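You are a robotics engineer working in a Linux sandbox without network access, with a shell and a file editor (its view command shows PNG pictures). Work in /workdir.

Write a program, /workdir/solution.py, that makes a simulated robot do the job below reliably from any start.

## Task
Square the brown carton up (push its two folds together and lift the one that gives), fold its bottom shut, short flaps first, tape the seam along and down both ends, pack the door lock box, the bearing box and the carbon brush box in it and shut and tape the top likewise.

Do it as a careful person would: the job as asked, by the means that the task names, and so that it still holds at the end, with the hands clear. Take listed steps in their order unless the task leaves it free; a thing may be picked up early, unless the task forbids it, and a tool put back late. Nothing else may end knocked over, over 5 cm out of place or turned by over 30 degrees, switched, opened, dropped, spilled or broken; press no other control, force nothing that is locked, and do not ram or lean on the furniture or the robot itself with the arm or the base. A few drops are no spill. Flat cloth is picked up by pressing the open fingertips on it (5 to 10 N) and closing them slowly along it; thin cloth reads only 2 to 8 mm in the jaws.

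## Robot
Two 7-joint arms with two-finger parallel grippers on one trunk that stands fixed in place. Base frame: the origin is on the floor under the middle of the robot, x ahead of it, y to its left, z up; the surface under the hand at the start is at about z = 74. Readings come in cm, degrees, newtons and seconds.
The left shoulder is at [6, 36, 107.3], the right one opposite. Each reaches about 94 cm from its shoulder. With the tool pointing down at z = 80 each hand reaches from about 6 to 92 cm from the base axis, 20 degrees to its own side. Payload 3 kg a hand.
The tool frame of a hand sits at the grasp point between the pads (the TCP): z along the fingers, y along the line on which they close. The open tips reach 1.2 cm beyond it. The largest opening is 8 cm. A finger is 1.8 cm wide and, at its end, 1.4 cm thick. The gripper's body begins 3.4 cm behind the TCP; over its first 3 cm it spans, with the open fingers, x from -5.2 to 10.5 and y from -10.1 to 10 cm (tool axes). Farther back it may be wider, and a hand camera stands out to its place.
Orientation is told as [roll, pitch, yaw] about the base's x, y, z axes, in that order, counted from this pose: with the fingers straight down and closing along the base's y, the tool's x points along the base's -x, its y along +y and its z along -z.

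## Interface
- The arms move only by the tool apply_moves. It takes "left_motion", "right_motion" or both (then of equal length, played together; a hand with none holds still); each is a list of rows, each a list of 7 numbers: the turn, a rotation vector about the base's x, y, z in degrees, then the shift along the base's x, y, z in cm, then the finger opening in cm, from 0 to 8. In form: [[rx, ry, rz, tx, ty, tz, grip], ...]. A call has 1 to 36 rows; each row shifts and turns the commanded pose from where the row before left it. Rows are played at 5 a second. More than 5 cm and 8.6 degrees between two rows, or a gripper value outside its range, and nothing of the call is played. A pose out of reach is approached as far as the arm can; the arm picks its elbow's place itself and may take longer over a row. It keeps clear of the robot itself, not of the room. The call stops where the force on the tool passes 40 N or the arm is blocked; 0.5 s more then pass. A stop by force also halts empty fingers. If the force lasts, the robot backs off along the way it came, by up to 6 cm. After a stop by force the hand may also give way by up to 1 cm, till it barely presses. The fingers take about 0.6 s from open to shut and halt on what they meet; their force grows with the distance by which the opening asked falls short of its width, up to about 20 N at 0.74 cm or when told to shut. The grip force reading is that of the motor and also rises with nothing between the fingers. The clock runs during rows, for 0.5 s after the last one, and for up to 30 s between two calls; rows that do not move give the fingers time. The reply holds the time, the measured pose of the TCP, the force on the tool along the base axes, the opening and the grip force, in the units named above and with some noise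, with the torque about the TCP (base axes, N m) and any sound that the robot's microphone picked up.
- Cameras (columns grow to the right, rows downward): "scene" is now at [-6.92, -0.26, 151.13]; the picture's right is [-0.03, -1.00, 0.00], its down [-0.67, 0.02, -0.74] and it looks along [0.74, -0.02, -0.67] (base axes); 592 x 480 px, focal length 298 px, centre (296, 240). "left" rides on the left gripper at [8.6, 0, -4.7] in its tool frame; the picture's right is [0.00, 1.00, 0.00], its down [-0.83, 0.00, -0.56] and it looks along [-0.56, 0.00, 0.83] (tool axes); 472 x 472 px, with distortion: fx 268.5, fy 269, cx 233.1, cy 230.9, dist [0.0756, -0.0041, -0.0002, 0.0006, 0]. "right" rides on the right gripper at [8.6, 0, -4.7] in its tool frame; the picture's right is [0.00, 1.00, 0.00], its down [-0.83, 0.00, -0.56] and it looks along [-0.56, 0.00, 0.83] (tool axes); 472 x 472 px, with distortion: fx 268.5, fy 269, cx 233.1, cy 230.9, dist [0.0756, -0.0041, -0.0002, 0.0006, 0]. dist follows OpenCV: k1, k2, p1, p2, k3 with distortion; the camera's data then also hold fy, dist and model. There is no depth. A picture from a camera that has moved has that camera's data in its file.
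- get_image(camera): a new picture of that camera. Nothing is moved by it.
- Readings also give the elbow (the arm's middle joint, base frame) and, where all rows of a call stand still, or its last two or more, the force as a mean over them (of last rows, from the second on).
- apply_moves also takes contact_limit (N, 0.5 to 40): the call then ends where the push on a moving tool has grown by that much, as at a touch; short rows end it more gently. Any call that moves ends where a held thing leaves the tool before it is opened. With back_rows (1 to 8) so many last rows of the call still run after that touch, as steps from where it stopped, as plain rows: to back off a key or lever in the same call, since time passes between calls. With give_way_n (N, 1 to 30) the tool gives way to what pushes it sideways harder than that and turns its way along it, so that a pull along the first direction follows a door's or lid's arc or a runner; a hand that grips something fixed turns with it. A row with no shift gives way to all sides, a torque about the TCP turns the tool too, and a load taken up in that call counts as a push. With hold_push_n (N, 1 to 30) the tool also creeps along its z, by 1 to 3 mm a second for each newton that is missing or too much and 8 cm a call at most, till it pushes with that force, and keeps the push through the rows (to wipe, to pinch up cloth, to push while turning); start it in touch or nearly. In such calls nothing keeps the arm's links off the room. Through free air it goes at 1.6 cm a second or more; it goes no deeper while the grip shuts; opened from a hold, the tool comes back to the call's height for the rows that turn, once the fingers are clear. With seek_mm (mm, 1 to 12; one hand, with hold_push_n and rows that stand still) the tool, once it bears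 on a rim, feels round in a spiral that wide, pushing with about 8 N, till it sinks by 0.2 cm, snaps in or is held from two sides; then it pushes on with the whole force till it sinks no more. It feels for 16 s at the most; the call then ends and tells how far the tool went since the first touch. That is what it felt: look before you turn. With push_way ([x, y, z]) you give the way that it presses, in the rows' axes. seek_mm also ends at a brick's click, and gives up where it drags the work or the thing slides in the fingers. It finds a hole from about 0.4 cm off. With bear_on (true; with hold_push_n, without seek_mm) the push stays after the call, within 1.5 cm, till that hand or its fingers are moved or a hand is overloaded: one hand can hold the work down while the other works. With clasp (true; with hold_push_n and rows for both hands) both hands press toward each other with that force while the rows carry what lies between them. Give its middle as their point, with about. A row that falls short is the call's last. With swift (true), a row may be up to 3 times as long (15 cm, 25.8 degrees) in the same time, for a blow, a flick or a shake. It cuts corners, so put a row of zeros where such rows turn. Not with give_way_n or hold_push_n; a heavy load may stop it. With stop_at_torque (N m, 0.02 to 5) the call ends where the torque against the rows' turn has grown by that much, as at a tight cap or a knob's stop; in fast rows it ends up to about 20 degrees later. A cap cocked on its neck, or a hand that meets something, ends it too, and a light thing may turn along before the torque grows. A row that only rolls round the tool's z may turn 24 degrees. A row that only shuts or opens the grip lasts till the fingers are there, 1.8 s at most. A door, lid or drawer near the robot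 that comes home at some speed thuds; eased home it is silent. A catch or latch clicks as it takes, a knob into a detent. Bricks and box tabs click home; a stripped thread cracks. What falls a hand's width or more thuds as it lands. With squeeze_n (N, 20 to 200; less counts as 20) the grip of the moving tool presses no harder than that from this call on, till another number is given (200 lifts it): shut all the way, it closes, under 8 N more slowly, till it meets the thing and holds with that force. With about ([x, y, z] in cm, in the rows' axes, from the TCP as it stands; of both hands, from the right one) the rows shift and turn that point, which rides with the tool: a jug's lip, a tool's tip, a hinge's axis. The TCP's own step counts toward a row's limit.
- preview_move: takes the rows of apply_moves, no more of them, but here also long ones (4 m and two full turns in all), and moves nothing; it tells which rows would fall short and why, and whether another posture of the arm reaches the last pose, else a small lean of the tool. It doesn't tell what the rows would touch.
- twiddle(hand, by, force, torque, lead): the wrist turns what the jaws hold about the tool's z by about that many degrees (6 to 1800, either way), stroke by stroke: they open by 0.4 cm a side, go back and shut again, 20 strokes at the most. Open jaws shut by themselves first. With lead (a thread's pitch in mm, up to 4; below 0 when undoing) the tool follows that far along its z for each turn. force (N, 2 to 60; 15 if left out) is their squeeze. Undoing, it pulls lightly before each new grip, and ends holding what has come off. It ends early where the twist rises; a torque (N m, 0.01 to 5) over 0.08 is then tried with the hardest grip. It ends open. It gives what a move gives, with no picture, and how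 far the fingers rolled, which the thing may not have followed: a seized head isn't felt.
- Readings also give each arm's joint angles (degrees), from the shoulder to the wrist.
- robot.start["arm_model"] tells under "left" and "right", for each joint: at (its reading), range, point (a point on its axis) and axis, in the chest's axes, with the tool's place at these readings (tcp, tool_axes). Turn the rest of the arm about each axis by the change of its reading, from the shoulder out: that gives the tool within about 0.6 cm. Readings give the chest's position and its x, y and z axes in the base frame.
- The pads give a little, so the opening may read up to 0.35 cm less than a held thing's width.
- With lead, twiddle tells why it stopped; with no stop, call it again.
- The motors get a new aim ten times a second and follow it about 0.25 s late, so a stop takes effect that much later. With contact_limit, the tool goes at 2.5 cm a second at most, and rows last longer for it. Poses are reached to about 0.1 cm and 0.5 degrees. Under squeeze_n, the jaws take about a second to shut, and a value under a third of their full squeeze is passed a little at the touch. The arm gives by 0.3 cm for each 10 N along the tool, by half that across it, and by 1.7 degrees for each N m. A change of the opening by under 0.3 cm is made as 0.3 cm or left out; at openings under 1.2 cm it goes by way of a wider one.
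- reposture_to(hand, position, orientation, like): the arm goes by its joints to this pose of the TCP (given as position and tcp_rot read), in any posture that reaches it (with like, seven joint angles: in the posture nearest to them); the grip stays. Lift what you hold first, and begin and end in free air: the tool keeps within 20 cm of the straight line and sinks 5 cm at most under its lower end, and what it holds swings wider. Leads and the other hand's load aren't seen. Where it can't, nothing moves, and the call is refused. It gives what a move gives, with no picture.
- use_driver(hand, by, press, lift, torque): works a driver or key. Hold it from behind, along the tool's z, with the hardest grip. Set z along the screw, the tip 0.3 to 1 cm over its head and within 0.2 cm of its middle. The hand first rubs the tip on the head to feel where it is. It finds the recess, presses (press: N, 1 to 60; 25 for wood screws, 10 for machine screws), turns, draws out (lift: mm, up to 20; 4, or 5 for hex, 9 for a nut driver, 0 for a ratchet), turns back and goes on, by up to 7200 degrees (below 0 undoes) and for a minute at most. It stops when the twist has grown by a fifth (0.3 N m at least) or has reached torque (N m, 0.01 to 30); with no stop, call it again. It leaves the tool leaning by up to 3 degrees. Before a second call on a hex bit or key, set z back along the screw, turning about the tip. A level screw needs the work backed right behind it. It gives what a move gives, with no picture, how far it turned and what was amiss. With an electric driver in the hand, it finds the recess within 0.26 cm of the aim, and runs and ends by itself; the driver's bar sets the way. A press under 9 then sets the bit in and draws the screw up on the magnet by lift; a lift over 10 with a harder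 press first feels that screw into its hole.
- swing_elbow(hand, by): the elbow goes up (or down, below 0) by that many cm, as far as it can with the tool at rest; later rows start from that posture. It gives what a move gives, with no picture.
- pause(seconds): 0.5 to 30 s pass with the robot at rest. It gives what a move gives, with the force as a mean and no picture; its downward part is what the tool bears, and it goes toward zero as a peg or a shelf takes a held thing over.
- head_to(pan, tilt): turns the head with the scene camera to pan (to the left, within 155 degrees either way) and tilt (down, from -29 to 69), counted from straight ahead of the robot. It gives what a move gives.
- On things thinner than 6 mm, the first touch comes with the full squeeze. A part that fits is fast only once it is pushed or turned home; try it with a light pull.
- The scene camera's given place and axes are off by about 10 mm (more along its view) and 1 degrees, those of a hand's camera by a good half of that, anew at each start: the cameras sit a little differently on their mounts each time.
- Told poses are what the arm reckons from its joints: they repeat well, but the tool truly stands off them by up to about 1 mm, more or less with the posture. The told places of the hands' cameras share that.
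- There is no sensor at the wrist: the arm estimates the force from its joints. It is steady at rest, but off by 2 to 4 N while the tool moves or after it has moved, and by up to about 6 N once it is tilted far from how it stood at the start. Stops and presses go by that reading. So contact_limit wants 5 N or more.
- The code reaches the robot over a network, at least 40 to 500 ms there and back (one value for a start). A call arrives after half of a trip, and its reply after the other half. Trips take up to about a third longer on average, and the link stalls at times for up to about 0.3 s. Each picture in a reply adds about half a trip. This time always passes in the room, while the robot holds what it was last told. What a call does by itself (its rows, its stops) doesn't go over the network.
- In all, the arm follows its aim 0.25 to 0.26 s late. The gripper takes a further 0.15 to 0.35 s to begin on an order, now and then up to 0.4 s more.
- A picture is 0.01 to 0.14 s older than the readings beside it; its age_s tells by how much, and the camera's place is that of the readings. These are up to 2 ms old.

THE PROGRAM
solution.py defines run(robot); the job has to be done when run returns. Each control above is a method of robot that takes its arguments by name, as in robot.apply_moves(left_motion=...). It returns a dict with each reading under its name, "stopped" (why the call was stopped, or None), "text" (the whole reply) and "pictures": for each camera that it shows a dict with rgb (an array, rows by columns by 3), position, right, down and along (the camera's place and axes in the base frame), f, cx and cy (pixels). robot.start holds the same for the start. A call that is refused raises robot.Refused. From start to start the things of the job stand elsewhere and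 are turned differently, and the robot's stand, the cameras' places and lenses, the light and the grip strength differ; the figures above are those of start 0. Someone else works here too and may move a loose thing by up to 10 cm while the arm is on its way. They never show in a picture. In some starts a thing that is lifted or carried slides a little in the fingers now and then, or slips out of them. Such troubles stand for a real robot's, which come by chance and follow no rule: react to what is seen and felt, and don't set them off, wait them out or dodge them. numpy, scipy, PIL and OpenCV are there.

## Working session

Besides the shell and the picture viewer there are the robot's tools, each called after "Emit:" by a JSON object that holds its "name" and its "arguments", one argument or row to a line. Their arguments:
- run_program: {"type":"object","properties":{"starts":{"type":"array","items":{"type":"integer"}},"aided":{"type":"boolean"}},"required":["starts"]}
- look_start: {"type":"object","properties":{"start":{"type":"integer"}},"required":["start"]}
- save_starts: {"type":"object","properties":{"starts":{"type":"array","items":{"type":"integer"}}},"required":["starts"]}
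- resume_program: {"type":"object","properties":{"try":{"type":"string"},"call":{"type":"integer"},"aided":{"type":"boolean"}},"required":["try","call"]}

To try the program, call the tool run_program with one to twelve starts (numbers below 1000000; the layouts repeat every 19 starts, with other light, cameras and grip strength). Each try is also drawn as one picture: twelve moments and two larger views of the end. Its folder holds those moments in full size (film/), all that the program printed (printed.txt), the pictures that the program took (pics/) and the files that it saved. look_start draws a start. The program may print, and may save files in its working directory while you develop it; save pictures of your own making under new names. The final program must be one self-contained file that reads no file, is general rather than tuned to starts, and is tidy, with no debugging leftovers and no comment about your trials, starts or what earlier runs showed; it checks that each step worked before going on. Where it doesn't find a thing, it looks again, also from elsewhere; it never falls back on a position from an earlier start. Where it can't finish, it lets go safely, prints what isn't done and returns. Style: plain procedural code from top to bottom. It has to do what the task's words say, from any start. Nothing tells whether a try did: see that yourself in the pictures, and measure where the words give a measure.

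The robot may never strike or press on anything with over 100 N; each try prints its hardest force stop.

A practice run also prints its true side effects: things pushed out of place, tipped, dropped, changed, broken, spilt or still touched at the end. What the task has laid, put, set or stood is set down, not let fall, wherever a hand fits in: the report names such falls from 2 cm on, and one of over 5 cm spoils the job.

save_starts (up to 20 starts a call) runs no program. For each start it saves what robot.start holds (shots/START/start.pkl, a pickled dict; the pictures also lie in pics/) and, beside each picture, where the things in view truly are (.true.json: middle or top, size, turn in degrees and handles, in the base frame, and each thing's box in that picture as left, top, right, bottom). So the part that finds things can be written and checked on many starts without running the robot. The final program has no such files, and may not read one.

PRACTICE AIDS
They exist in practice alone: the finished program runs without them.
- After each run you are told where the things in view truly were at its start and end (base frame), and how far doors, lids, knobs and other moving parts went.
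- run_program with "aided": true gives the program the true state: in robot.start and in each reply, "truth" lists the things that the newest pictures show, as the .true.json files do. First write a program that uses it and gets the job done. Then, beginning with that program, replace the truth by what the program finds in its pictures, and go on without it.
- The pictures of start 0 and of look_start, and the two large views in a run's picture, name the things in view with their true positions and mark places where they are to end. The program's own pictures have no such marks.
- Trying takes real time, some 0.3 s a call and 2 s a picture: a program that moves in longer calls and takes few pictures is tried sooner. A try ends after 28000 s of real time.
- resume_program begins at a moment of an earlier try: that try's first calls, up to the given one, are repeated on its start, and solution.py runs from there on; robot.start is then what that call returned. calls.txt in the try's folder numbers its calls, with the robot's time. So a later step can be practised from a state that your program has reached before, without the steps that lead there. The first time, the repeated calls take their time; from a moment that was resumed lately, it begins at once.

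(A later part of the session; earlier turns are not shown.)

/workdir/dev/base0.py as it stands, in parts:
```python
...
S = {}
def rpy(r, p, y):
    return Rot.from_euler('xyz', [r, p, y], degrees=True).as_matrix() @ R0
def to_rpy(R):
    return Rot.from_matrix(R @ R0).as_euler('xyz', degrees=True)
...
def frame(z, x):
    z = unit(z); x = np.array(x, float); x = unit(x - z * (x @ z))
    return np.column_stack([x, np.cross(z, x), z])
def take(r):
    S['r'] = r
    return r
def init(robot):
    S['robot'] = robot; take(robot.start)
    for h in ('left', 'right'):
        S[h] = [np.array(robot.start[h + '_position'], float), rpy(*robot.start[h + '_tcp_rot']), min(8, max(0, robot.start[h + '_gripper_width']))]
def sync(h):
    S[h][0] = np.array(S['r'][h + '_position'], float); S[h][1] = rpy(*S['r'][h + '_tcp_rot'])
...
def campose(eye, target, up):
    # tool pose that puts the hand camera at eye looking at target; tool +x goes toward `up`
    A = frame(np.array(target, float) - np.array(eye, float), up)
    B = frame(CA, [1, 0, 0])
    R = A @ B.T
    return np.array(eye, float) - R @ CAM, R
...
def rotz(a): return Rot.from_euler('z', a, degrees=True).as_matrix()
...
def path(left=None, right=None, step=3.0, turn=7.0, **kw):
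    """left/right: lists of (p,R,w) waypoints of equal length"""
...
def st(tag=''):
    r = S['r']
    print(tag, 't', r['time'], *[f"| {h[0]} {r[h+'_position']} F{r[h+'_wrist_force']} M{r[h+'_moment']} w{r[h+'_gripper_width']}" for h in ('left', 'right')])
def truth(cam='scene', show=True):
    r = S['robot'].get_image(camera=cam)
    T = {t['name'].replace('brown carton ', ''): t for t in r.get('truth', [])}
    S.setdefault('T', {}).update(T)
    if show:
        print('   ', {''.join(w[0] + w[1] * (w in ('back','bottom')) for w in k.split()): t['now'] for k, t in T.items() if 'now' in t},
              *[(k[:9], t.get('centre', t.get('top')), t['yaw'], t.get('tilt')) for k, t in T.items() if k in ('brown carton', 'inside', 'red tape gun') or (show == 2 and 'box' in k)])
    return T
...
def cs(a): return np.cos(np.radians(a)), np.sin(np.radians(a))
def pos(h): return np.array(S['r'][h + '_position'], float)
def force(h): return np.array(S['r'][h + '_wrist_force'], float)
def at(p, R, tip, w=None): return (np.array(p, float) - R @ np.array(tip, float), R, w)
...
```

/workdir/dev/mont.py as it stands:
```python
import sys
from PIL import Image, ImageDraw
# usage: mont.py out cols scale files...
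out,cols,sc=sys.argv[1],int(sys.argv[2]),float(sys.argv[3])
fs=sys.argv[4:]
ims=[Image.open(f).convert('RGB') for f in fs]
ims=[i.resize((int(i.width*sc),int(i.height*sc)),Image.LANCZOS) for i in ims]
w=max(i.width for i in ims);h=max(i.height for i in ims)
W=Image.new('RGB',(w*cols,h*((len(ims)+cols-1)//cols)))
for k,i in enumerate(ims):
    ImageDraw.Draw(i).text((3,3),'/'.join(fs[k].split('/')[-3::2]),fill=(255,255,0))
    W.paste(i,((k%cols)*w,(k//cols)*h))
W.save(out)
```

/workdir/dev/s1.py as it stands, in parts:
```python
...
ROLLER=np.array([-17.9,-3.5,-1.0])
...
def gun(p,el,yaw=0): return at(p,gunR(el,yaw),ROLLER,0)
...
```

View /workdir/runs/020_start7/film.png

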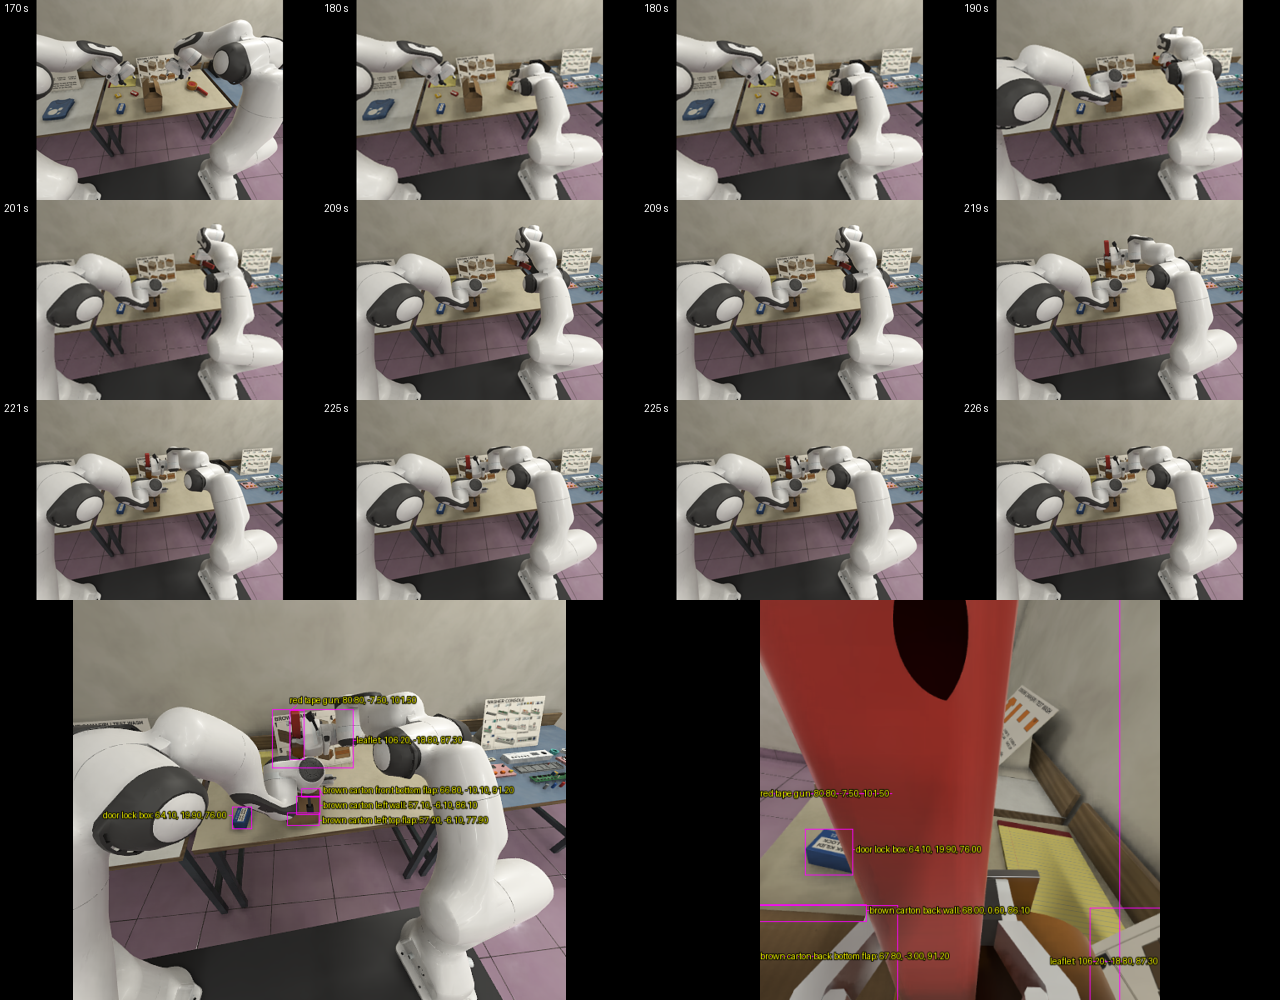

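```bash
cd /workdir; cat dev/base0.py dev/s1.py - > solution.py <<'EOF'
def run(robot):
    init(robot); S['right'][2]=0
    c=np.array([67.35,-6.6,91.4]); ya=-2.8
    def G(x,z,el,y=0): return gun(c+rotz(ya)@[x,y,z],el,ya)
    def rol(): print('roller',(rotz(-ya)@(pos('right')+rpy(*S['r']['right_tcp_rot'])@ROLLER-c)).round(2),force('right'),S['r']['right_moment'],force('left'),S['r'].get('sound'))
    path(right=[G(10.3,-5,80)],step=0.4);rol()
    for x,z,el in [(10.3,-3,80),(10.3,-1,80),(10.3,0,78),(10.2,0.5,76),(9,0.6,72),(7,0.6,68),(5,0.6,65),(3,0.6,65)]:
        path(right=[G(x,z,el)],step=0.5,turn=2);rol()
    print(S['r']['text'])
    path(left=[(pos('left')+[-4,0,3],None),(pos('left')+[-8,20,8],None)]);rol()
    p,R=campose(c+[17,22,9],c+[8,0,-1],[1,0,0.3])
    path(left=[(p,R,8)]);st()
    truth('left')
EOF
```

```text
(no output)
```

Emit:
{"name": "resume_program", "arguments": {
  "try": "runs/020_start7",
  "call": 121,
  "aided": true
}}

```text
start 7: the program ran to its end; ended at 251 s after 12 calls; force stops 0; side effects: wc gun is still touched; picture: runs/021_start7/film.png
truly, at the start (base frame, cm): brown carton middle [66.0, -12.8, 74.2], turned -80.0 degrees; door lock box middle [64.7, 18.5, 76.0], turned 158.0 degrees; brown carton inside top [61.6, -13.6, 81.3], turned -80.0 degrees; bearing box middle [83.3, 24.3, 75.0], turned -155.0 degrees; carbon brush box middle [83.4, 8.0, 75.3], turned 49.0 degrees; brown carton back bottom flap middle [59.9, -28.1, 75.1], turned to 0.0 degrees (shut 90.0, open 0.0); brown carton back wall middle [68.4, -26.6, 75.1], turned to 178.0 degrees (shut 90.0, open 0.0); brown carton front bottom flap middle [57.5, -14.3, 74.2], turned to 0.0 degrees (shut 90.0, open 0.0); brown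 carton left bottom flap middle [57.4, -11.3, 74.8], turned to 0.0 degrees (shut 90.0, open 0.0); brown carton left wall middle [65.5, -9.8, 74.8], turned to 2.0 degrees (shut 90.0, open 0.0); brown carton back top flap middle [76.9, -25.1, 75.1], turned to 0.0 degrees (shut 90.0, open 0.0); brown carton front top flap middle [74.5, -11.3, 74.2], turned to 0.0 degrees (shut 90.0, open 0.0); brown carton left top flap middle [73.6, -8.4, 74.8], turned to 0.0 degrees (shut 90.0, open 0.0); red tape gun middle [81.4, -55.6, 76.9], turned 23.0 degrees
truly, at the end (base frame, cm): brown carton middle [66.2, -13.7, 86.1], turned -3.0 degrees; door lock box middle [64.1, 19.9, 76.0], turned 169.0 degrees; brown carton inside top [66.6, -6.5, 90.6], turned -3.0 degrees; carbon brush box middle [83.4, 8.0, 75.3], turned 49.0 degrees; red tape gun middle [69.0, -6.5, 107.5], turned -4.0 degrees; brown carton back bottom flap middle [67.4, -3.0, 91.2], turned to 90.4 degrees (shut 90.0, open 0.0); brown carton back wall middle [67.6, 0.6, 86.1], turned to 92.8 degrees (shut 90.0, open 0.0); brown carton left bottom flap middle [60.3, -6.3, 90.8], turned to 90.8 degrees (shut 90.0, open 0.0); brown carton front bottom flap middle [66.4, -10.1, 91.2], turned to 90.3 degrees (shut 90.0, open 0.0); brown carton left wall middle [56.7, -6.0, 86.1], turned to 87.2 degrees (shut 90.0, open 0.0); brown carton back top flap middle [67.6, 0.5, 77.5], turned to 1.6 degrees (shut 90.0, open 0.0); brown carton left top flap middle [56.7, -6.0, 77.9], turned to 0.0 degrees (shut 90.0, open 0.0)
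truly, parts that move: brown carton back bottom flap turns from 90 (shut) to 0 (open) degrees: 0 at the start, 0 to 90.4 on the way, 90.4 at the end; brown carton back wall turns from 90 (shut) to 0 (open) degrees: 178 at the start, 92.8 to 178 on the way, 92.8 at the end; brown carton front bottom flap turns from 90 (shut) to 0 (open) degrees: 0 at the start, 0 to 90.4 on the way, 90.3 at the end; brown carton left bottom flap turns from 90 (shut) to 0 (open) degrees: 0 at the start, 0 to 90.9 on the way, 90.8 at the end; brown carton left wall turns from 90 (shut) to 0 (open) degrees: 2 at the start, 2 to 87.2 on the way, 87.2 at the end; brown carton back top flap turns from 90 (shut) to 0 (open) degrees: 0 at the start, 0 to 1.6 on the way, 1.6 at the end; brown carton front top flap turns from 90 (shut) to 0 (open) degrees: 0 at the start, 0 to 1.1 on the way, 1.1 at the end; brown carton left top flap turns from 90 (shut) to 0 (open) degrees: 0 at the start, 0 to 0 on the way, 0 at the end
roller [10.53 -0.15 -4.91] [ 5.4  3.4 -6.7] [0.07, -0.95, -0.05] [-1.8 -2.8 18.9] None
roller [10.5  -0.03 -2.99] [ 4.2  1.3 -6.6] [0.27, -0.8, -0.2] [-2.  -2.7 19. ] None
roller [10.38 -0.14 -0.98] [ 5.4  1.9 -5.9] [0.0, -0.79, 0.08] [-1.8 -2.6 19. ] None
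roller [ 9.91 -0.    0.19] [ 3.5  0.8 -1.3] [0.06, -0.34, 0.22] [-1.  -3.3 18.7] None
roller [9.7  0.12 0.47] [ 1.7  2.2 -4. ] [0.24, -0.19, -0.06] [-1.3 -3.2 18.8] None
roller [8.5  0.15 0.86] [1.2 2.2 3. ] [0.23, -0.19, 0.04] [-0.8 -3.3 18.6] None
roller [6.64 0.18 0.8 ] [0.9 1.6 0.9] [0.28, -0.31, 0.14] [-1.  -3.2 18.6] None
roller [4.51 0.13 0.77] [0.8 2.7 3.7] [0.05, -0.08, 0.07] [-0.6 -3.2 18.5] None
roller [2.57 0.12 0.75] [0.2 1.6 1.4] [0.26, -0.33, 0.09] [-0.9 -3.1 18.9] None
time: 242.1
left_position: [60.75, -8.26, 92.81]
left_tcp_rot: [-0.4, -40.4, 0.6]
left_wrist_force: [-0.9, -3.1, 18.9]
left_moment: [0.19, -0.07, 0.25]
left_gripper_width: 4.88
left_grip_force: 0.2
left_joint angles: [52.5, 29.4, -14.1, 107.9, -58.7, 22.2, 93.8]
left_elbow: [21.3, 19.4, 130.91]
right_position: [65.86, -5.43, 109.92]
right_tcp_rot: [90.1, 65.9, -2.5]
right_wrist_force: [0.2, 1.6, 1.4]
right_moment: [0.26, -0.33, 0.09]
right_gripper_width: 2.26
right_grip_force: 32.6
right_joint angles: [8.4, 20.2, 2.9, 110.0, 98.3, 78.9, 24.8]
right_elbow: [24.39, -32.81, 134.09]
right joints allow a turn about the tool's z of: [90.0, -230.0]
chest position: [-0.02, -0.0, 107.3]
chest axes: [[1.0, 0.0, 0.0004], [0.0, 1.0, 0.0], [-0.0004, 0.0, 1.0]]
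head pan, tilt: [-10.1, 45.0]
heard: rip
roller [2.57 0.13 0.81] [-1.6  2.5  4.4] [-0.02, -0.2, 0.01] [ 2.2 -2.6  1.6] None
short left 14.75 [119.9, -66.8, -98.2, 133.0, -163.6, 43.5, 60.9]
 t 250.1 | l [62.71, 11.18, 98.11] F[3.3, -0.1, 2.2] M[-0.22, -0.02, -0.21] w7.96 | r [65.91, -5.34, 110.04] F[0.0, 2.2, 3.0] M[0.12, -0.23, 0.02] w2.22
    {'babof': 90.4, 'baw': 92.8, 'lbof': 90.8, 'fbof': 90.3, 'lw': 87.2, 'batf': 1.6, 'rw': 87.2, 'ltf': 0.0, 'rtf': -0.0, 'ftf': 1.1} ('brown car', [66.2, -13.7, 86.1], -3.0, 90) ('red tape ', [69.0, -6.5, 107.5], -4.0, 90)
```

```bash
cd /workdir; cut -c1-250 runs/021_start7/printed.txt | head -12; tail -1 runs/021_start7/calls.txt; ls runs/021_start7/pics
```

```text
roller [10.53 -0.15 -4.91] [ 5.4  3.4 -6.7] [0.07, -0.95, -0.05] [-1.8 -2.8 18.9] None
roller [10.5  -0.03 -2.99] [ 4.2  1.3 -6.6] [0.27, -0.8, -0.2] [-2.  -2.7 19. ] None
roller [10.38 -0.14 -0.98] [ 5.4  1.9 -5.9] [0.0, -0.79, 0.08] [-1.8 -2.6 19. ] None
roller [ 9.91 -0.    0.19] [ 3.5  0.8 -1.3] [0.06, -0.34, 0.22] [-1.  -3.3 18.7] None
roller [9.7  0.12 0.47] [ 1.7  2.2 -4. ] [0.24, -0.19, -0.06] [-1.3 -3.2 18.8] None
roller [8.5  0.15 0.86] [1.2 2.2 3. ] [0.23, -0.19, 0.04] [-0.8 -3.3 18.6] None
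roller [6.64 0.18 0.8 ] [0.9 1.6 0.9] [0.28, -0.31, 0.14] [-1.  -3.2 18.6] None
roller [4.51 0.13 0.77] [0.8 2.7 3.7] [0.05, -0.08, 0.07] [-0.6 -3.2 18.5] None
roller [2.57 0.12 0.75] [0.2 1.6 1.4] [0.26, -0.33, 0.09] [-0.9 -3.1 18.9] None
time: 242.1
left_position: [60.75, -8.26, 92.81]
left_tcp_rot: [-0.4, -40.4, 0.6]
133 250.6 s get_image
160_left.json
160_left.png
174_left.json
174_left.png
```

```bash
cd /workdir; python3 dev/mont.py /tmp/m.png 2 1.3 runs/021_start7/pics/174_left.png runs/021_start7/film/11*.png
```

```text
(no output)
```

View /tmp/m.png

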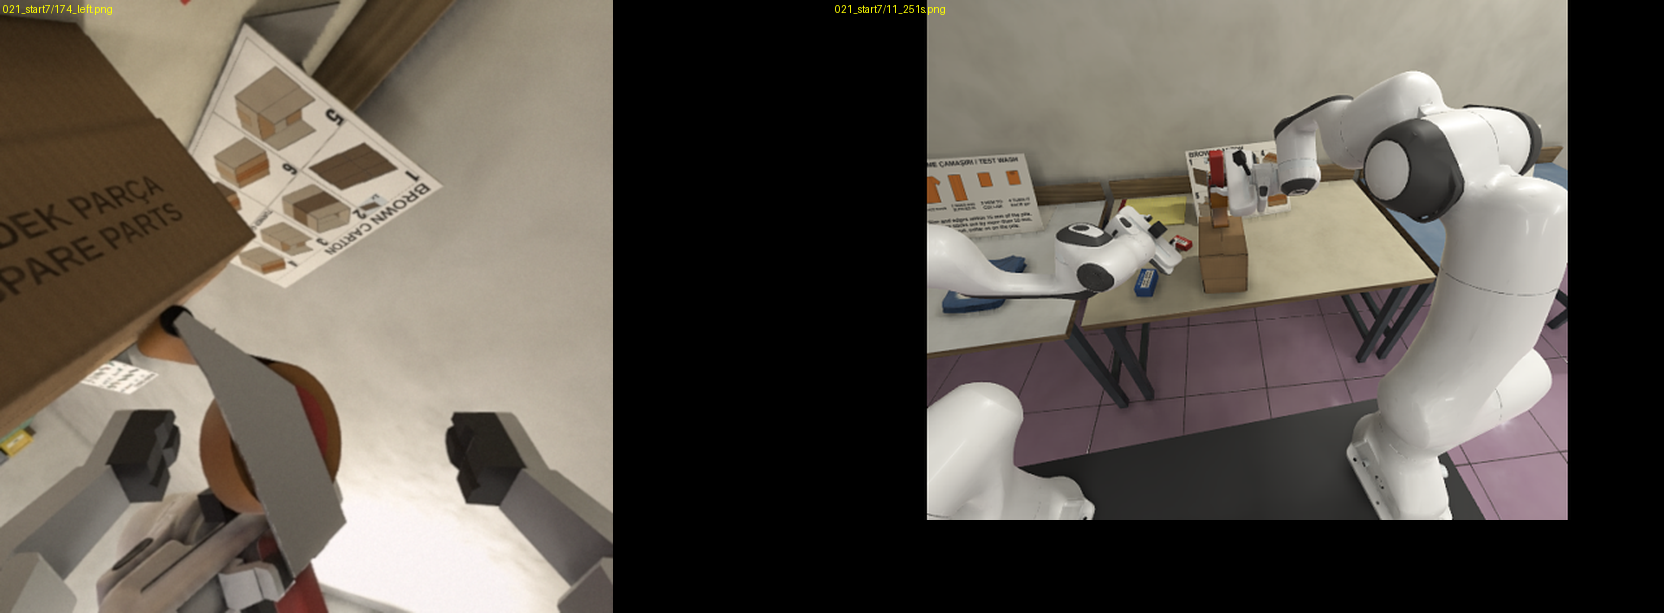

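```bash
cd /workdir; python3 -c "
import cv2
a=cv2.imread('runs/021_start7/pics/174_left.png')[150:350,50:250]
b=cv2.imread('runs/021_start7/film/11_251s.png'); print(b.shape)
b=b[130:230,180:280]
import numpy as np
cv2.imwrite('/tmp/m.png',np.hstack([cv2.resize(cv2.rotate(a,cv2.ROTATE_180),(600,600),interpolation=cv2.INTER_CUBIC),cv2.resize(b,(600,600),interpolation=cv2.INTER_CUBIC)]))"
```

```text
(400, 640, 3)
```

View /tmp/m.png

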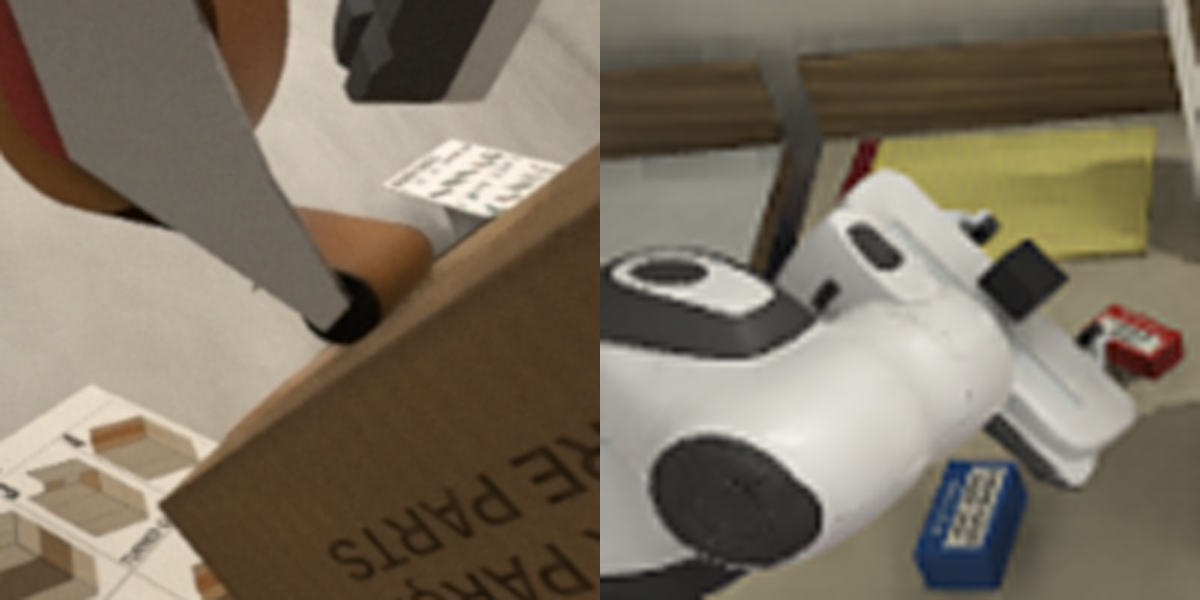

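```bash
cd /workdir; cat dev/kin.py; cat dev/base0.py dev/s1.py - > solution.py <<'EOF'
def run(robot):
    init(robot); S['right'][2]=0
    c=np.array([66.9,-6.55,91.4]); ya=-2.8
    def G(x,z,el,y=0): return gun(c+rotz(ya)@[x,y,z],el,ya)
    def rol(): print('roller',(rotz(-ya)@(pos('right')+rpy(*S['r']['right_tcp_rot'])@ROLLER-c)).round(2),force('right'),S['r']['right_moment'][1],S['r']['right_gripper_width'],force('left'),[l for l in S['r']['text'].split('\n') if 'heard' in l])
    R=rotz(ya)@frame([0,-cs(42)[0],-cs(42)[1]],Y)
    def L(z,y=5.8): return at(c+rotz(ya)@[-1,y,z],R,[0.9,0,1.2],8)
    path(left=[(pos('left')+[0,10,8],None)])
    p=L(8,14)[0]
    take(robot.reposture_to(hand='left',position=list(p),orientation=list(to_rpy(R)),like=[-10,30,0,100,0,60,90]));sync('left');print(S['r']['left_joint angles'])
    path(left=[L(2)]);path(left=[L(-1.1)],step=0.5);rol()
    for x,z,el in [(0,0.5,58),(-3,0.5,52),(-6,0.5,48),(-9,0.5,45),(-10.3,0.5,42),(-10.8,0,40),(-10.8,-1,38),(-10.8,-3,38),(-10.8,-5,38)]:
        path(right=[G(x,z,el)],step=0.7,turn=2);rol()
    truth()
    print(S['r']['right_joint angles'],list(S['r']))
EOF
```

```text
import numpy as np, pickle
from scipy.spatial.transform import Rotation as Rot
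_m = pickle.load(open('/workdir/shots/0/start.pkl','rb'))['arm_model']
CH = np.array([0,0,107.3])
def rod(a,t):
    K=np.array([[0,-a[2],a[1]],[a[2],0,-a[0]],[-a[1],a[0],0]])
    return np.eye(3)+np.sin(t)*K+(1-np.cos(t))*K@K
def fk(h,q,full=False):
    m=_m[h]; R=np.eye(3); t=np.zeros(3); P=[];A=[]
    for i in range(7):
        a=np.array(m['axis'][i]);a=a/np.linalg.norm(a);p=np.array(m['point'][i])
        P.append(R@p+t+CH);A.append(R@a)
        Ri=rod(a,np.radians(q[i]-m['at'][i]))
        t=t+R@(p-Ri@p);R=R@Ri
    tcp=R@np.array(m['tcp'])+t+CH; T=R@np.array(m['tool_axes']).T
    return (tcp,T,np.array(P),np.array(A)) if full else (tcp,T)
def ik(h,p,R,q0=None,it=100,rest=None):
    m=_m[h];lo,hi=np.array(m['range']).T
    q=np.array(m['at'] if q0 is None else q0,float)
    for k in range(it):
        tcp,T,P,A=fk(h,q,True)
        e=np.r_[(p-tcp)/20,Rot.from_matrix(R@T.T).as_rotvec()]
        if np.linalg.norm(e)<1e-3: break
        J=np.vstack([np.cross(A,tcp-P).T/20,A.T])
        mid=(lo+hi)/2; w=np.clip(np.minimum(q-lo,hi-q)/25,0.05,1)
        Jw=J*w
        dq=w*(Jw.T@np.linalg.solve(Jw@Jw.T+2e-3*np.eye(6),e))
        dq=np.degrees(dq);dq*=min(1,12/np.abs(dq).max())
        q=np.clip(q+dq,lo+1,hi-1)
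    tcp,T=fk(h,q)
    return q,np.linalg.norm(p-tcp),np.degrees(np.linalg.norm(Rot.from_matrix(R@T.T).as_rotvec()))
```

Emit:
{"name": "resume_program", "arguments": {
  "try": "runs/021_start7",
  "call": 133,
  "aided": true
}}

```text
start 7: the program ran to its end; ended at 282 s after 14 calls; force stops 0; side effects: wc carton back bottom is still touched; wc gun is still touched; picture: runs/022_start7/film.png
truly, at the start (base frame, cm): brown carton middle [66.0, -12.8, 74.2], turned -80.0 degrees; door lock box middle [64.7, 18.5, 76.0], turned 158.0 degrees; brown carton inside top [61.6, -13.6, 81.3], turned -80.0 degrees; bearing box middle [83.3, 24.3, 75.0], turned -155.0 degrees; carbon brush box middle [83.4, 8.0, 75.3], turned 49.0 degrees; brown carton back bottom flap middle [59.9, -28.1, 75.1], turned to 0.0 degrees (shut 90.0, open 0.0); brown carton back wall middle [68.4, -26.6, 75.1], turned to 178.0 degrees (shut 90.0, open 0.0); brown carton front bottom flap middle [57.5, -14.3, 74.2], turned to 0.0 degrees (shut 90.0, open 0.0); brown carton left bottom flap middle [57.4, -11.3, 74.8], turned to 0.0 degrees (shut 90.0, open 0.0); brown carton left wall middle [65.5, -9.8, 74.8], turned to 2.0 degrees (shut 90.0, open 0.0); brown carton back top flap middle [76.9, -25.1, 75.1], turned to 0.0 degrees (shut 90.0, open 0.0); brown carton front top flap middle [74.5, -11.3, 74.2], turned to 0.0 degrees (shut 90.0, open 0.0); brown carton left top flap middle [73.6, -8.4, 74.8], turned to 0.0 degrees (shut 90.0, open 0.0); red tape gun middle [81.4, -55.6, 76.9], turned 23.0 degrees
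truly, at the end (base frame, cm): door lock box middle [64.1, 19.9, 76.0], turned 169.0 degrees; bearing box middle [83.3, 24.3, 75.0], turned -155.0 degrees; carbon brush box middle [83.4, 8.0, 75.3], turned 49.0 degrees; brown carton back bottom flap middle [67.4, -2.9, 91.2], turned to 90.4 degrees (shut 90.0, open 0.0); red tape gun middle [48.4, -5.6, 101.0], turned -2.0 degrees; brown carton back wall middle [67.6, 0.6, 86.1], turned to 92.8 degrees (shut 90.0, open 0.0); brown carton front bottom flap middle [66.4, -10.1, 91.2], turned to 90.4 degrees (shut 90.0, open 0.0); brown carton left wall middle [56.7, -5.9, 86.1], turned to 87.2 degrees (shut 90.0, open 0.0); brown carton back top flap middle [67.6, 0.5, 77.5], turned to 1.9 degrees (shut 90.0, open 0.0); brown carton left top flap middle [56.7, -5.9, 77.9], turned to 0.0 degrees (shut 90.0, open 0.0); leaflet middle [106.2, -18.8, 87.3], turned -83.0 degrees
truly, parts that move: brown carton back bottom flap turns from 90 (shut) to 0 (open) degrees: 0 at the start, 0 to 90.4 on the way, 90.4 at the end; brown carton back wall turns from 90 (shut) to 0 (open) degrees: 178 at the start, 92.8 to 178 on the way, 92.8 at the end; brown carton front bottom flap turns from 90 (shut) to 0 (open) degrees: 0 at the start, 0 to 90.4 on the way, 90.4 at the end; brown carton left bottom flap turns from 90 (shut) to 0 (open) degrees: 0 at the start, 0 to 90.8 on the way, 90.8 at the end; brown carton left wall turns from 90 (shut) to 0 (open) degrees: 2 at the start, 2 to 87.2 on the way, 87.2 at the end; brown carton back top flap turns from 90 (shut) to 0 (open) degrees: 0 at the start, 0 to 1.9 on the way, 1.9 at the end; brown carton front top flap turns from 90 (shut) to 0 (open) degrees: 0 at the start, 0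 to 0 on the way, 0 at the end; brown carton left top flap turns from 90 (shut) to 0 (open) degrees: 0 at the start, 0 to 0 on the way, 0 at the end
[-49.7, 82.7, 89.4, 105.9, -48.6, 51.2, -49.9]
roller [3.04 0.12 0.86] [0.4 3.5 3.7] -0.33 2.22 [ 0.   0.  23.7] []
roller [ 0.37 -0.06  0.79] [1.7 1.5 7.4] -0.88 2.22 [ 0.5 -0.1 23.7] ['heard: rip']
roller [-2.82 -0.05  0.7 ] [0.9 3.1 5.1] -0.9 2.22 [ 0.2  0.1 24.1] ['heard: rip']
roller [-5.72 -0.09  0.64] [0.5 1.1 3.3] -0.75 2.22 [ 0.   0.4 24. ] ['heard: rip']
roller [-8.72 -0.11  0.61] [0.9 2.9 2.1] -0.7 2.22 [ 0.6  0.  23.6] ['heard: rip']
roller [-10.14  -0.1    0.58] [-0.5  3.3  1.6] -0.68 2.22 [ 0.7  0.  23.7] ['heard: rip']
roller [-10.54  -0.04   0.24] [0.2 1.5 4.5] -1.03 2.29 [ 0.6  0.1 24.1] []
roller [-1.042e+01 -1.000e-02 -6.900e-01] [-1.8  2.   5.1] -1.1 2.41 [ 0.4  0.1 24.7] []
roller [-10.37  -0.06  -2.54] [-0.7  1.6  6.5] -1.27 2.7 [ 0.5  0.1 24. ] ['heard: rip']
roller [-10.09  -0.05  -4.2 ] [-1.7  2.2  8.6] -1.9 2.96 [ 1.  -0.2 23.7] ['heard: rip']
    {'babof': 90.4, 'baw': 92.8, 'fbof': 90.4, 'lw': 87.2, 'batf': 1.9, 'ltf': 0.0} ('red tape ', [48.4, -5.6, 101.0], -2.0, 90)
[11.3, 3.4, 7.0, 149.0, 108.6, 80.0, -29.4] ['stopped', 'text', 'time', 'left_position', 'left_tcp_rot', 'left_wrist_force', 'left_moment', 'left_gripper_width', 'left_grip_force', 'left_joint angles', 'left_elbow', 'right_position', 'right_tcp_rot', 'right_wrist_force', 'right_moment', 'right_gripper_width', 'right_grip_force', 'right_joint angles', 'right_elbow', "right joints allow a turn about the tool's z of", 'chest position', 'chest axes', 'head pan, tilt', 'heard', 'truth', 'pictures']
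```

```bash
cd /workdir; cut -c1-250 runs/022_start7/printed.txt | head -8; tail -1 runs/022_start7/calls.txt; python3 dev/mont.py /tmp/m.png 2 1 runs/022_start7/film/09*.png runs/022_start7/film/11*.png
```

```text
[-49.7, 82.7, 89.4, 105.9, -48.6, 51.2, -49.9]
roller [3.04 0.12 0.86] [0.4 3.5 3.7] -0.33 2.22 [ 0.   0.  23.7] []
roller [ 0.37 -0.06  0.79] [1.7 1.5 7.4] -0.88 2.22 [ 0.5 -0.1 23.7] ['heard: rip']
roller [-2.82 -0.05  0.7 ] [0.9 3.1 5.1] -0.9 2.22 [ 0.2  0.1 24.1] ['heard: rip']
roller [-5.72 -0.09  0.64] [0.5 1.1 3.3] -0.75 2.22 [ 0.   0.4 24. ] ['heard: rip']
roller [-8.72 -0.11  0.61] [0.9 2.9 2.1] -0.7 2.22 [ 0.6  0.  23.6] ['heard: rip']
roller [-10.14  -0.1    0.58] [-0.5  3.3  1.6] -0.68 2.22 [ 0.7  0.  23.7] ['heard: rip']
roller [-10.54  -0.04   0.24] [0.2 1.5 4.5] -1.03 2.29 [ 0.6  0.1 24.1] []
147 281.5 s get_image
```

View /tmp/m.png

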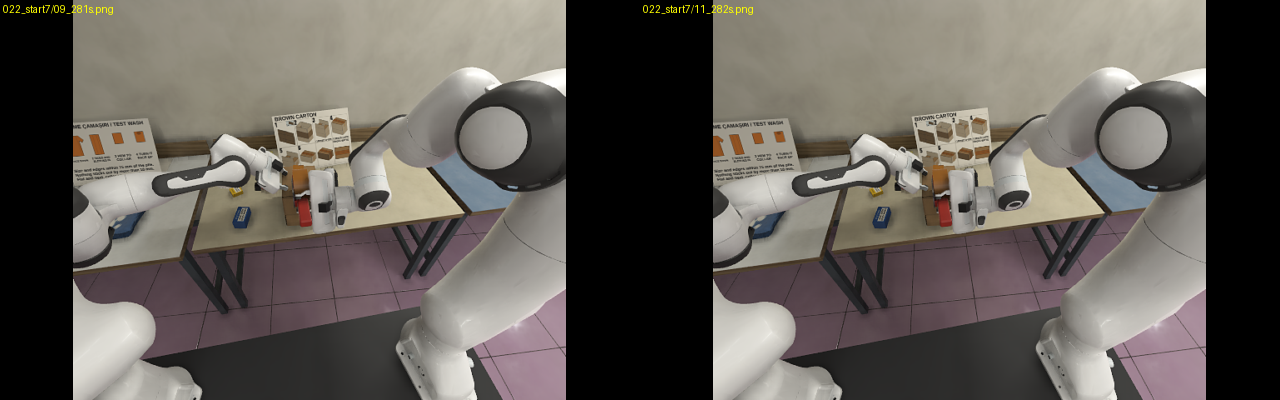

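```bash
cd /workdir; cat dev/base0.py dev/s1.py - > solution.py <<'EOF'
def run(robot):
    init(robot); S['right'][2]=0
    c=np.array([66.9,-6.55,91.4]); ya=-2.8
    def G(x,z,el,y=0): return gun(c+rotz(ya)@[x,y,z],el,ya)
    def rol(): print('roller',(rotz(-ya)@(pos('right')+rpy(*S['r']['right_tcp_rot'])@ROLLER-c)).round(2).tolist(),force('right'),S['r']['right_moment'][1],S['r']['right_gripper_width'],S['r'].get('heard'))
    for x,z,el in [(-11,0.5,40),(-11.7,0.2,38),(-12,-0.5,36),(-11.8,-1.2,35),(-11.3,-2,35),(-11.1,-3,35),(-11.0,-4,35),(-11.0,-5,35),(-11.0,-6,35)]:
        path(right=[G(x,z,el)],step=0.7,turn=2);rol()
    truth()
    for el in (40,45,50,55,60,65):
        path(right=[G(-11.0,-6,el)],step=0.7,turn=2);rol()
    truth()
EOF
```

```text
(no output)
```

Emit:
{"name": "resume_program", "arguments": {
  "try": "runs/022_start7",
  "call": 142,
  "aided": true
}}

```text
start 7: the program ran to its end; ended at 299 s after 17 calls; force stops 0; side effects: wc carton back bottom is still touched; wc gun is still touched; picture: runs/023_start7/film.png
truly, at the start (base frame, cm): brown carton middle [66.0, -12.8, 74.2], turned -80.0 degrees; door lock box middle [64.7, 18.5, 76.0], turned 158.0 degrees; brown carton inside top [61.6, -13.6, 81.3], turned -80.0 degrees; bearing box middle [83.3, 24.3, 75.0], turned -155.0 degrees; carbon brush box middle [83.4, 8.0, 75.3], turned 49.0 degrees; brown carton back bottom flap middle [59.9, -28.1, 75.1], turned to 0.0 degrees (shut 90.0, open 0.0); brown carton back wall middle [68.4, -26.6, 75.1], turned to 178.0 degrees (shut 90.0, open 0.0); brown carton front bottom flap middle [57.5, -14.3, 74.2], turned to 0.0 degrees (shut 90.0, open 0.0); brown carton left bottom flap middle [57.4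, -11.3, 74.8], turned to 0.0 degrees (shut 90.0, open 0.0); brown carton left wall middle [65.5, -9.8, 74.8], turned to 2.0 degrees (shut 90.0, open 0.0); brown carton back top flap middle [76.9, -25.1, 75.1], turned to 0.0 degrees (shut 90.0, open 0.0); brown carton front top flap middle [74.5, -11.3, 74.2], turned to 0.0 degrees (shut 90.0, open 0.0); brown carton left top flap middle [73.6, -8.4, 74.8], turned to 0.0 degrees (shut 90.0, open 0.0); red tape gun middle [81.4, -55.6, 76.9], turned 23.0 degrees
truly, at the end (base frame, cm): door lock box middle [64.1, 19.9, 76.0], turned 169.0 degrees; bearing box middle [83.3, 24.3, 75.0], turned -155.0 degrees; carbon brush box middle [83.4, 8.0, 75.3], turned 49.0 degrees; brown carton back bottom flap middle [67.8, -2.8, 91.2], turned to 90.4 degrees (shut 90.0, open 0.0); red tape gun middle [53.8, -5.7, 100.7], turned -10.0 degrees; brown carton back wall middle [67.9, 0.7, 86.1], turned to 92.7 degrees (shut 90.0, open 0.0); brown carton front bottom flap middle [66.8, -10.0, 91.2], turned to 90.3 degrees (shut 90.0, open 0.0); brown carton left wall middle [57.1, -6.0, 86.1], turned to 87.3 degrees (shut 90.0, open 0.0); brown carton back top flap middle [67.9, 0.6, 77.5], turned to 2.5 degrees (shut 90.0, open 0.0); brown carton left top flap middle [57.1, -6.0, 77.9], turned to 0.0 degrees (shut 90.0, open 0.0); leaflet middle [106.2, -18.8, 87.3], turned -83.0 degrees
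truly, parts that move: brown carton back bottom flap turns from 90 (shut) to 0 (open) degrees: 0 at the start, 0 to 90.4 on the way, 90.4 at the end; brown carton back wall turns from 90 (shut) to 0 (open) degrees: 178 at the start, 92.7 to 178 on the way, 92.7 at the end; brown carton front bottom flap turns from 90 (shut) to 0 (open) degrees: 0 at the start, 0 to 90.4 on the way, 90.3 at the end; brown carton left bottom flap turns from 90 (shut) to 0 (open) degrees: 0 at the start, 0 to 90.8 on the way, 90.8 at the end; brown carton left wall turns from 90 (shut) to 0 (open) degrees: 2 at the start, 2 to 87.3 on the way, 87.3 at the end; brown carton back top flap turns from 90 (shut) to 0 (open) degrees: 0 at the start, 0 to 2.7 on the way, 2.5 at the end; brown carton front top flap turns from 90 (shut) to 0 (open) degrees: 0 at the start, 0 to 0 on the way, 0 at the end; brown carton left top flap turns from 90 (shut) to 0 (open) degrees: 0 at the start, 0 to 0 on the way, 0 at the end
roller [-11.6, -0.06, -0.34] [-4.   2.1 -4.8] 0.65 2.18 None
roller [-12.05, 0.02, -0.43] [-1.4  2.6 -5.3] 0.34 2.18 None
roller [-12.38, 0.07, -1.19] [-0.8  2.9 -6. ] 0.4 2.18 None
roller [-12.03, -0.01, -1.78] [-0.3  0.8 -5.8] 0.3 2.18 None
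roller [-11.65, 0.06, -2.62] [-3.   2.5 -5.8] 0.43 2.18 None
roller [-11.66, 0.01, -3.77] [-3.9  2.2 -4.7] 0.79 2.18 None
roller [-11.63, 0.08, -4.84] [-5.3  3.6 -4. ] 0.92 2.18 rip
roller [-11.59, 0.06, -5.84] [-4.4  3.3 -4.1] 0.79 2.18 None
roller [-11.55, 0.07, -6.79] [-4.4  3.4 -4.6] 0.8 2.18 None
    {'babof': 90.4, 'baw': 92.8, 'lbof': 90.8, 'fbof': 90.3, 'lw': 87.2, 'batf': 1.7, 'ltf': 0.0} ('inside', [66.6, -6.5, 90.6], -3.0, None) ('red tape ', [47.2, -5.5, 97.4], -4.0, 90)
roller [-11.61, 0.14, -6.76] [-3.   2.7 -5.6] 0.76 2.18 None
roller [-11.62, 0.21, -6.69] [-5.1  2.2 -6.5] 0.82 2.18 snap
roller [-11.78, 0.09, -6.56] [-8.1  2.1 -3.5] 0.8 2.18 None
roller [-11.93, 0.25, -6.31] [-13.8   4.2   1.8] 1.08 2.22 None
roller [-12.05, 0.5, -6.03] [-17.3   2.8   8.2] 0.93 2.26 None
roller [-12.17, 0.62, -5.7] [-18.7   4.2  13.8] 0.98 2.37 None
    {'babof': 90.4, 'baw': 92.7, 'lbof': 90.8, 'fbof': 90.3, 'lw': 87.3, 'batf': 2.5, 'ltf': 0.0} ('red tape ', [53.8, -5.7, 100.7], -10.0, 88)
```

```bash
cd /workdir; cat dev/base0.py dev/s1.py - > solution.py <<'EOF'
def run(robot):
    init(robot); S['right'][2]=0
    c=np.array([66.9,-6.55,91.4]); ya=-2.8
    path(right=[(pos('right')+[-4,0,0],None)],step=1);st()
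    path(right=[(pos('right')+[0,-22,8],None)]);st()
    path(left=[(pos('left')+[0,10,10],None)]);truth()
    u=rotz(23)@X; g=np.array([73.4,-60.8,75.9])+u*5.8; R=frame(-Z,-u)
    path(right=[([62,-50,98],R),(g+Z*10,R),(g+Z*2,R)]);st()
    path(right=[(g,R)],step=0.5);st();path(right=[(g,R,5)]);path(right=[(g+Z*15,R,5)]);truth()
    p,R=campose(c+[-27,0,14],c+[-5,0,-3],-Z)
    path(right=[([55,-35,110],None),(p,R,8)]);truth('right')
    p,R=campose(c+[16,-4,24],c+[7,0,0],X+Y*0.0)
    take(robot.reposture_to(hand='right',position=list(p),orientation=list(to_rpy(R))));sync('right');truth('right')
EOF
```

```text
(no output)
```

Emit:
{"name": "resume_program", "arguments": {
  "try": "runs/023_start7",
  "call": 154,
  "aided": true
}}

```text
start 7: the program ran to its end; ended at 324 s after 13 calls; force stops 0; side effects: none; picture: runs/024_start7/film.png
truly, at the start (base frame, cm): brown carton middle [66.0, -12.8, 74.2], turned -80.0 degrees; door lock box middle [64.7, 18.5, 76.0], turned 158.0 degrees; brown carton inside top [61.6, -13.6, 81.3], turned -80.0 degrees; bearing box middle [83.3, 24.3, 75.0], turned -155.0 degrees; carbon brush box middle [83.4, 8.0, 75.3], turned 49.0 degrees; brown carton back bottom flap middle [59.9, -28.1, 75.1], turned to 0.0 degrees (shut 90.0, open 0.0); brown carton back wall middle [68.4, -26.6, 75.1], turned to 178.0 degrees (shut 90.0, open 0.0); brown carton front bottom flap middle [57.5, -14.3, 74.2], turned to 0.0 degrees (shut 90.0, open 0.0); brown carton left bottom flap middle [57.4, -11.3, 74.8], turned to 0.0 degrees (shut 90.0, open 0.0); brown carton left wall middle [65.5, -9.8, 74.8], turned to 2.0 degrees (shut 90.0, open 0.0); brown carton back top flap middle [76.9, -25.1,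 75.1], turned to 0.0 degrees (shut 90.0, open 0.0); brown carton front top flap middle [74.5, -11.3, 74.2], turned to 0.0 degrees (shut 90.0, open 0.0); brown carton left top flap middle [73.6, -8.4, 74.8], turned to 0.0 degrees (shut 90.0, open 0.0); red tape gun middle [81.4, -55.6, 76.9], turned 23.0 degrees
truly, at the end (base frame, cm): brown carton middle [66.2, -12.9, 86.1], turned -3.0 degrees; door lock box middle [64.1, 19.9, 76.0], turned 169.0 degrees; brown carton inside top [66.6, -5.8, 90.6], turned -3.0 degrees; bearing box middle [83.3, 24.3, 75.0], turned -155.0 degrees; carbon brush box middle [83.4, 8.0, 75.3], turned 49.0 degrees; brown carton back bottom flap middle [67.4, -2.2, 91.2], turned to 90.4 degrees (shut 90.0, open 0.0); brown carton back wall middle [67.6, 1.4, 86.1], turned to 92.8 degrees (shut 90.0, open 0.0); brown carton right bottom flap middle [73.5, -6.0, 90.7], turned to 91.3 degrees (shut 90.0, open 0.0); brown carton left bottom flap middle [60.3, -5.6, 90.8], turned to 90.7 degrees (shut 90.0, open 0.0); brown carton front bottom flap middle [66.4, -9.4, 91.2], turned to 90.3 degrees (shut 90.0, open 0.0); brown carton right wall middle [77.1, -6.3, 86.1], turned to 87.2 degrees (shut 90.0, open 0.0); brown carton left wall middle [56.7, -5.2, 86.1], turned to 87.2 degrees (shut 90.0, open 0.0); brown carton back top flap middle [67.6, 1.3, 77.5], turned to 1.5 degrees (shut 90.0, open 0.0); brown carton left top flap middle [56.7, -5.2, 77.9], turned to 0.0 degrees (shut 90.0, open 0.0); brown carton right top flap middle [77.1, -6.3, 77.9], turned to -0.0 degrees (shut 90.0, open 0.0); leaflet middle [106.2, -18.8, 87.3], turned -83.0 degrees
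truly, parts that move: brown carton back bottom flap turns from 90 (shut) to 0 (open) degrees: 0 at the start, 0 to 90.4 on the way, 90.4 at the end; brown carton back wall turns from 90 (shut) to 0 (open) degrees: 178 at the start, 92.8 to 178 on the way, 92.8 at the end; brown carton front bottom flap turns from 90 (shut) to 0 (open) degrees: 0 at the start, 0 to 90.4 on the way, 90.3 at the end; brown carton left bottom flap turns from 90 (shut) to 0 (open) degrees: 0 at the start, 0 to 90.8 on the way, 90.7 at the end; brown carton left wall turns from 90 (shut) to 0 (open) degrees: 2 at the start, 2 to 87.2 on the way, 87.2 at the end; brown carton back top flap turns from 90 (shut) to 0 (open) degrees: 0 at the start, 0 to 1.9 on the way, 1.5 at the end; brown carton front top flap turns from 90 (shut) to 0 (open) degrees: 0 at the start, 0 to 0.5 on the way, 0.5 at the end; brown carton left top flap turns from 90 (shut) to 0 (open) degrees: 0 at the start, 0 to 0 on the way, 0 at the end
 t 293.6 | l [66.2, -0.42, 92.79] F[1.5, -0.4, 23.9] M[-0.04, 0.24, -0.32] w7.96 | r [41.92, -4.47, 100.28] F[-1.5, 2.2, -6.6] M[0.28, 0.26, -0.06] w2.18
 t 296.2 | l [66.2, -0.4, 92.79] F[0.5, 0.9, 24.4] M[-0.01, 0.26, -0.3] w7.96 | r [41.97, -26.45, 108.26] F[-1.0, 1.4, -5.5] M[0.2, 0.36, -0.05] w2.18
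    {'babof': 90.4, 'baw': 92.8, 'lbof': 90.7, 'fbof': 90.3, 'lw': 87.2, 'batf': 1.5, 'ltf': 0.0} ('inside', [66.6, -5.8, 90.6], -3.0, None) ('red tape ', [45.8, -27.7, 106.8], -4.0, 90)
 t 305.5 | l [66.2, 9.55, 101.75] F[3.2, 0.1, -0.3] M[-0.11, 0.15, -0.36] w7.96 | r [78.75, -58.62, 78.01] F[-0.7, 0.5, -3.5] M[-0.21, -0.07, 0.1] w2.18
 t 307.2 | l [66.19, 9.55, 101.76] F[3.0, 0.1, -0.1] M[-0.09, 0.14, -0.35] w7.96 | r [78.79, -58.57, 76.11] F[-0.4, 0.4, 0.2] M[0.0, -0.39, 0.03] w2.18
    {'babof': 90.4, 'baw': 92.8, 'lbof': 90.7, 'fbof': 90.3, 'lw': 87.2, 'batf': 1.5, 'ltf': 0.0} ('inside', [66.6, -5.8, 90.6], -3.0, None) ('red tape ', [81.3, -55.5, 76.9], 24.0, 0)
    {'babof': 90.4, 'lbof': 90.7, 'baw': 92.8, 'lw': 87.2, 'fbof': 90.3, 'batf': 1.5, 'ltf': 0.0, 'ftf': 0.5} ('brown car', [66.2, -12.9, 86.1], -3.0, 90) ('inside', [66.6, -5.8, 90.6], -3.0, None)
    {'babof': 90.4, 'baw': 92.8, 'rbof': 91.3, 'lbof': 90.7, 'fbof': 90.3, 'rw': 87.2, 'lw': 87.2, 'batf': 1.5, 'ltf': 0.0, 'rtf': -0.0} ('brown car', [66.2, -12.9, 86.1], -3.0, 90) ('inside', [66.6, -5.8, 90.6], -3.0, None)
```

```bash
cd /workdir; tail -5 runs/024_start7/calls.txt; ls runs/024_start7/pics/*.png; python3 dev/mont.py /tmp/m.png 2 1.3 $(ls runs/024_start7/pics/*right.png | tail -2)
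```

```text
163 311.5 s get_image
164 317.2 s apply_moves
165 317.7 s get_image
166 323.5 s reposture_to
167 324.0 s get_image
runs/024_start7/pics/206_scene.png
runs/024_start7/pics/211_scene.png
runs/024_start7/pics/213_right.png
runs/024_start7/pics/215_right.png
```

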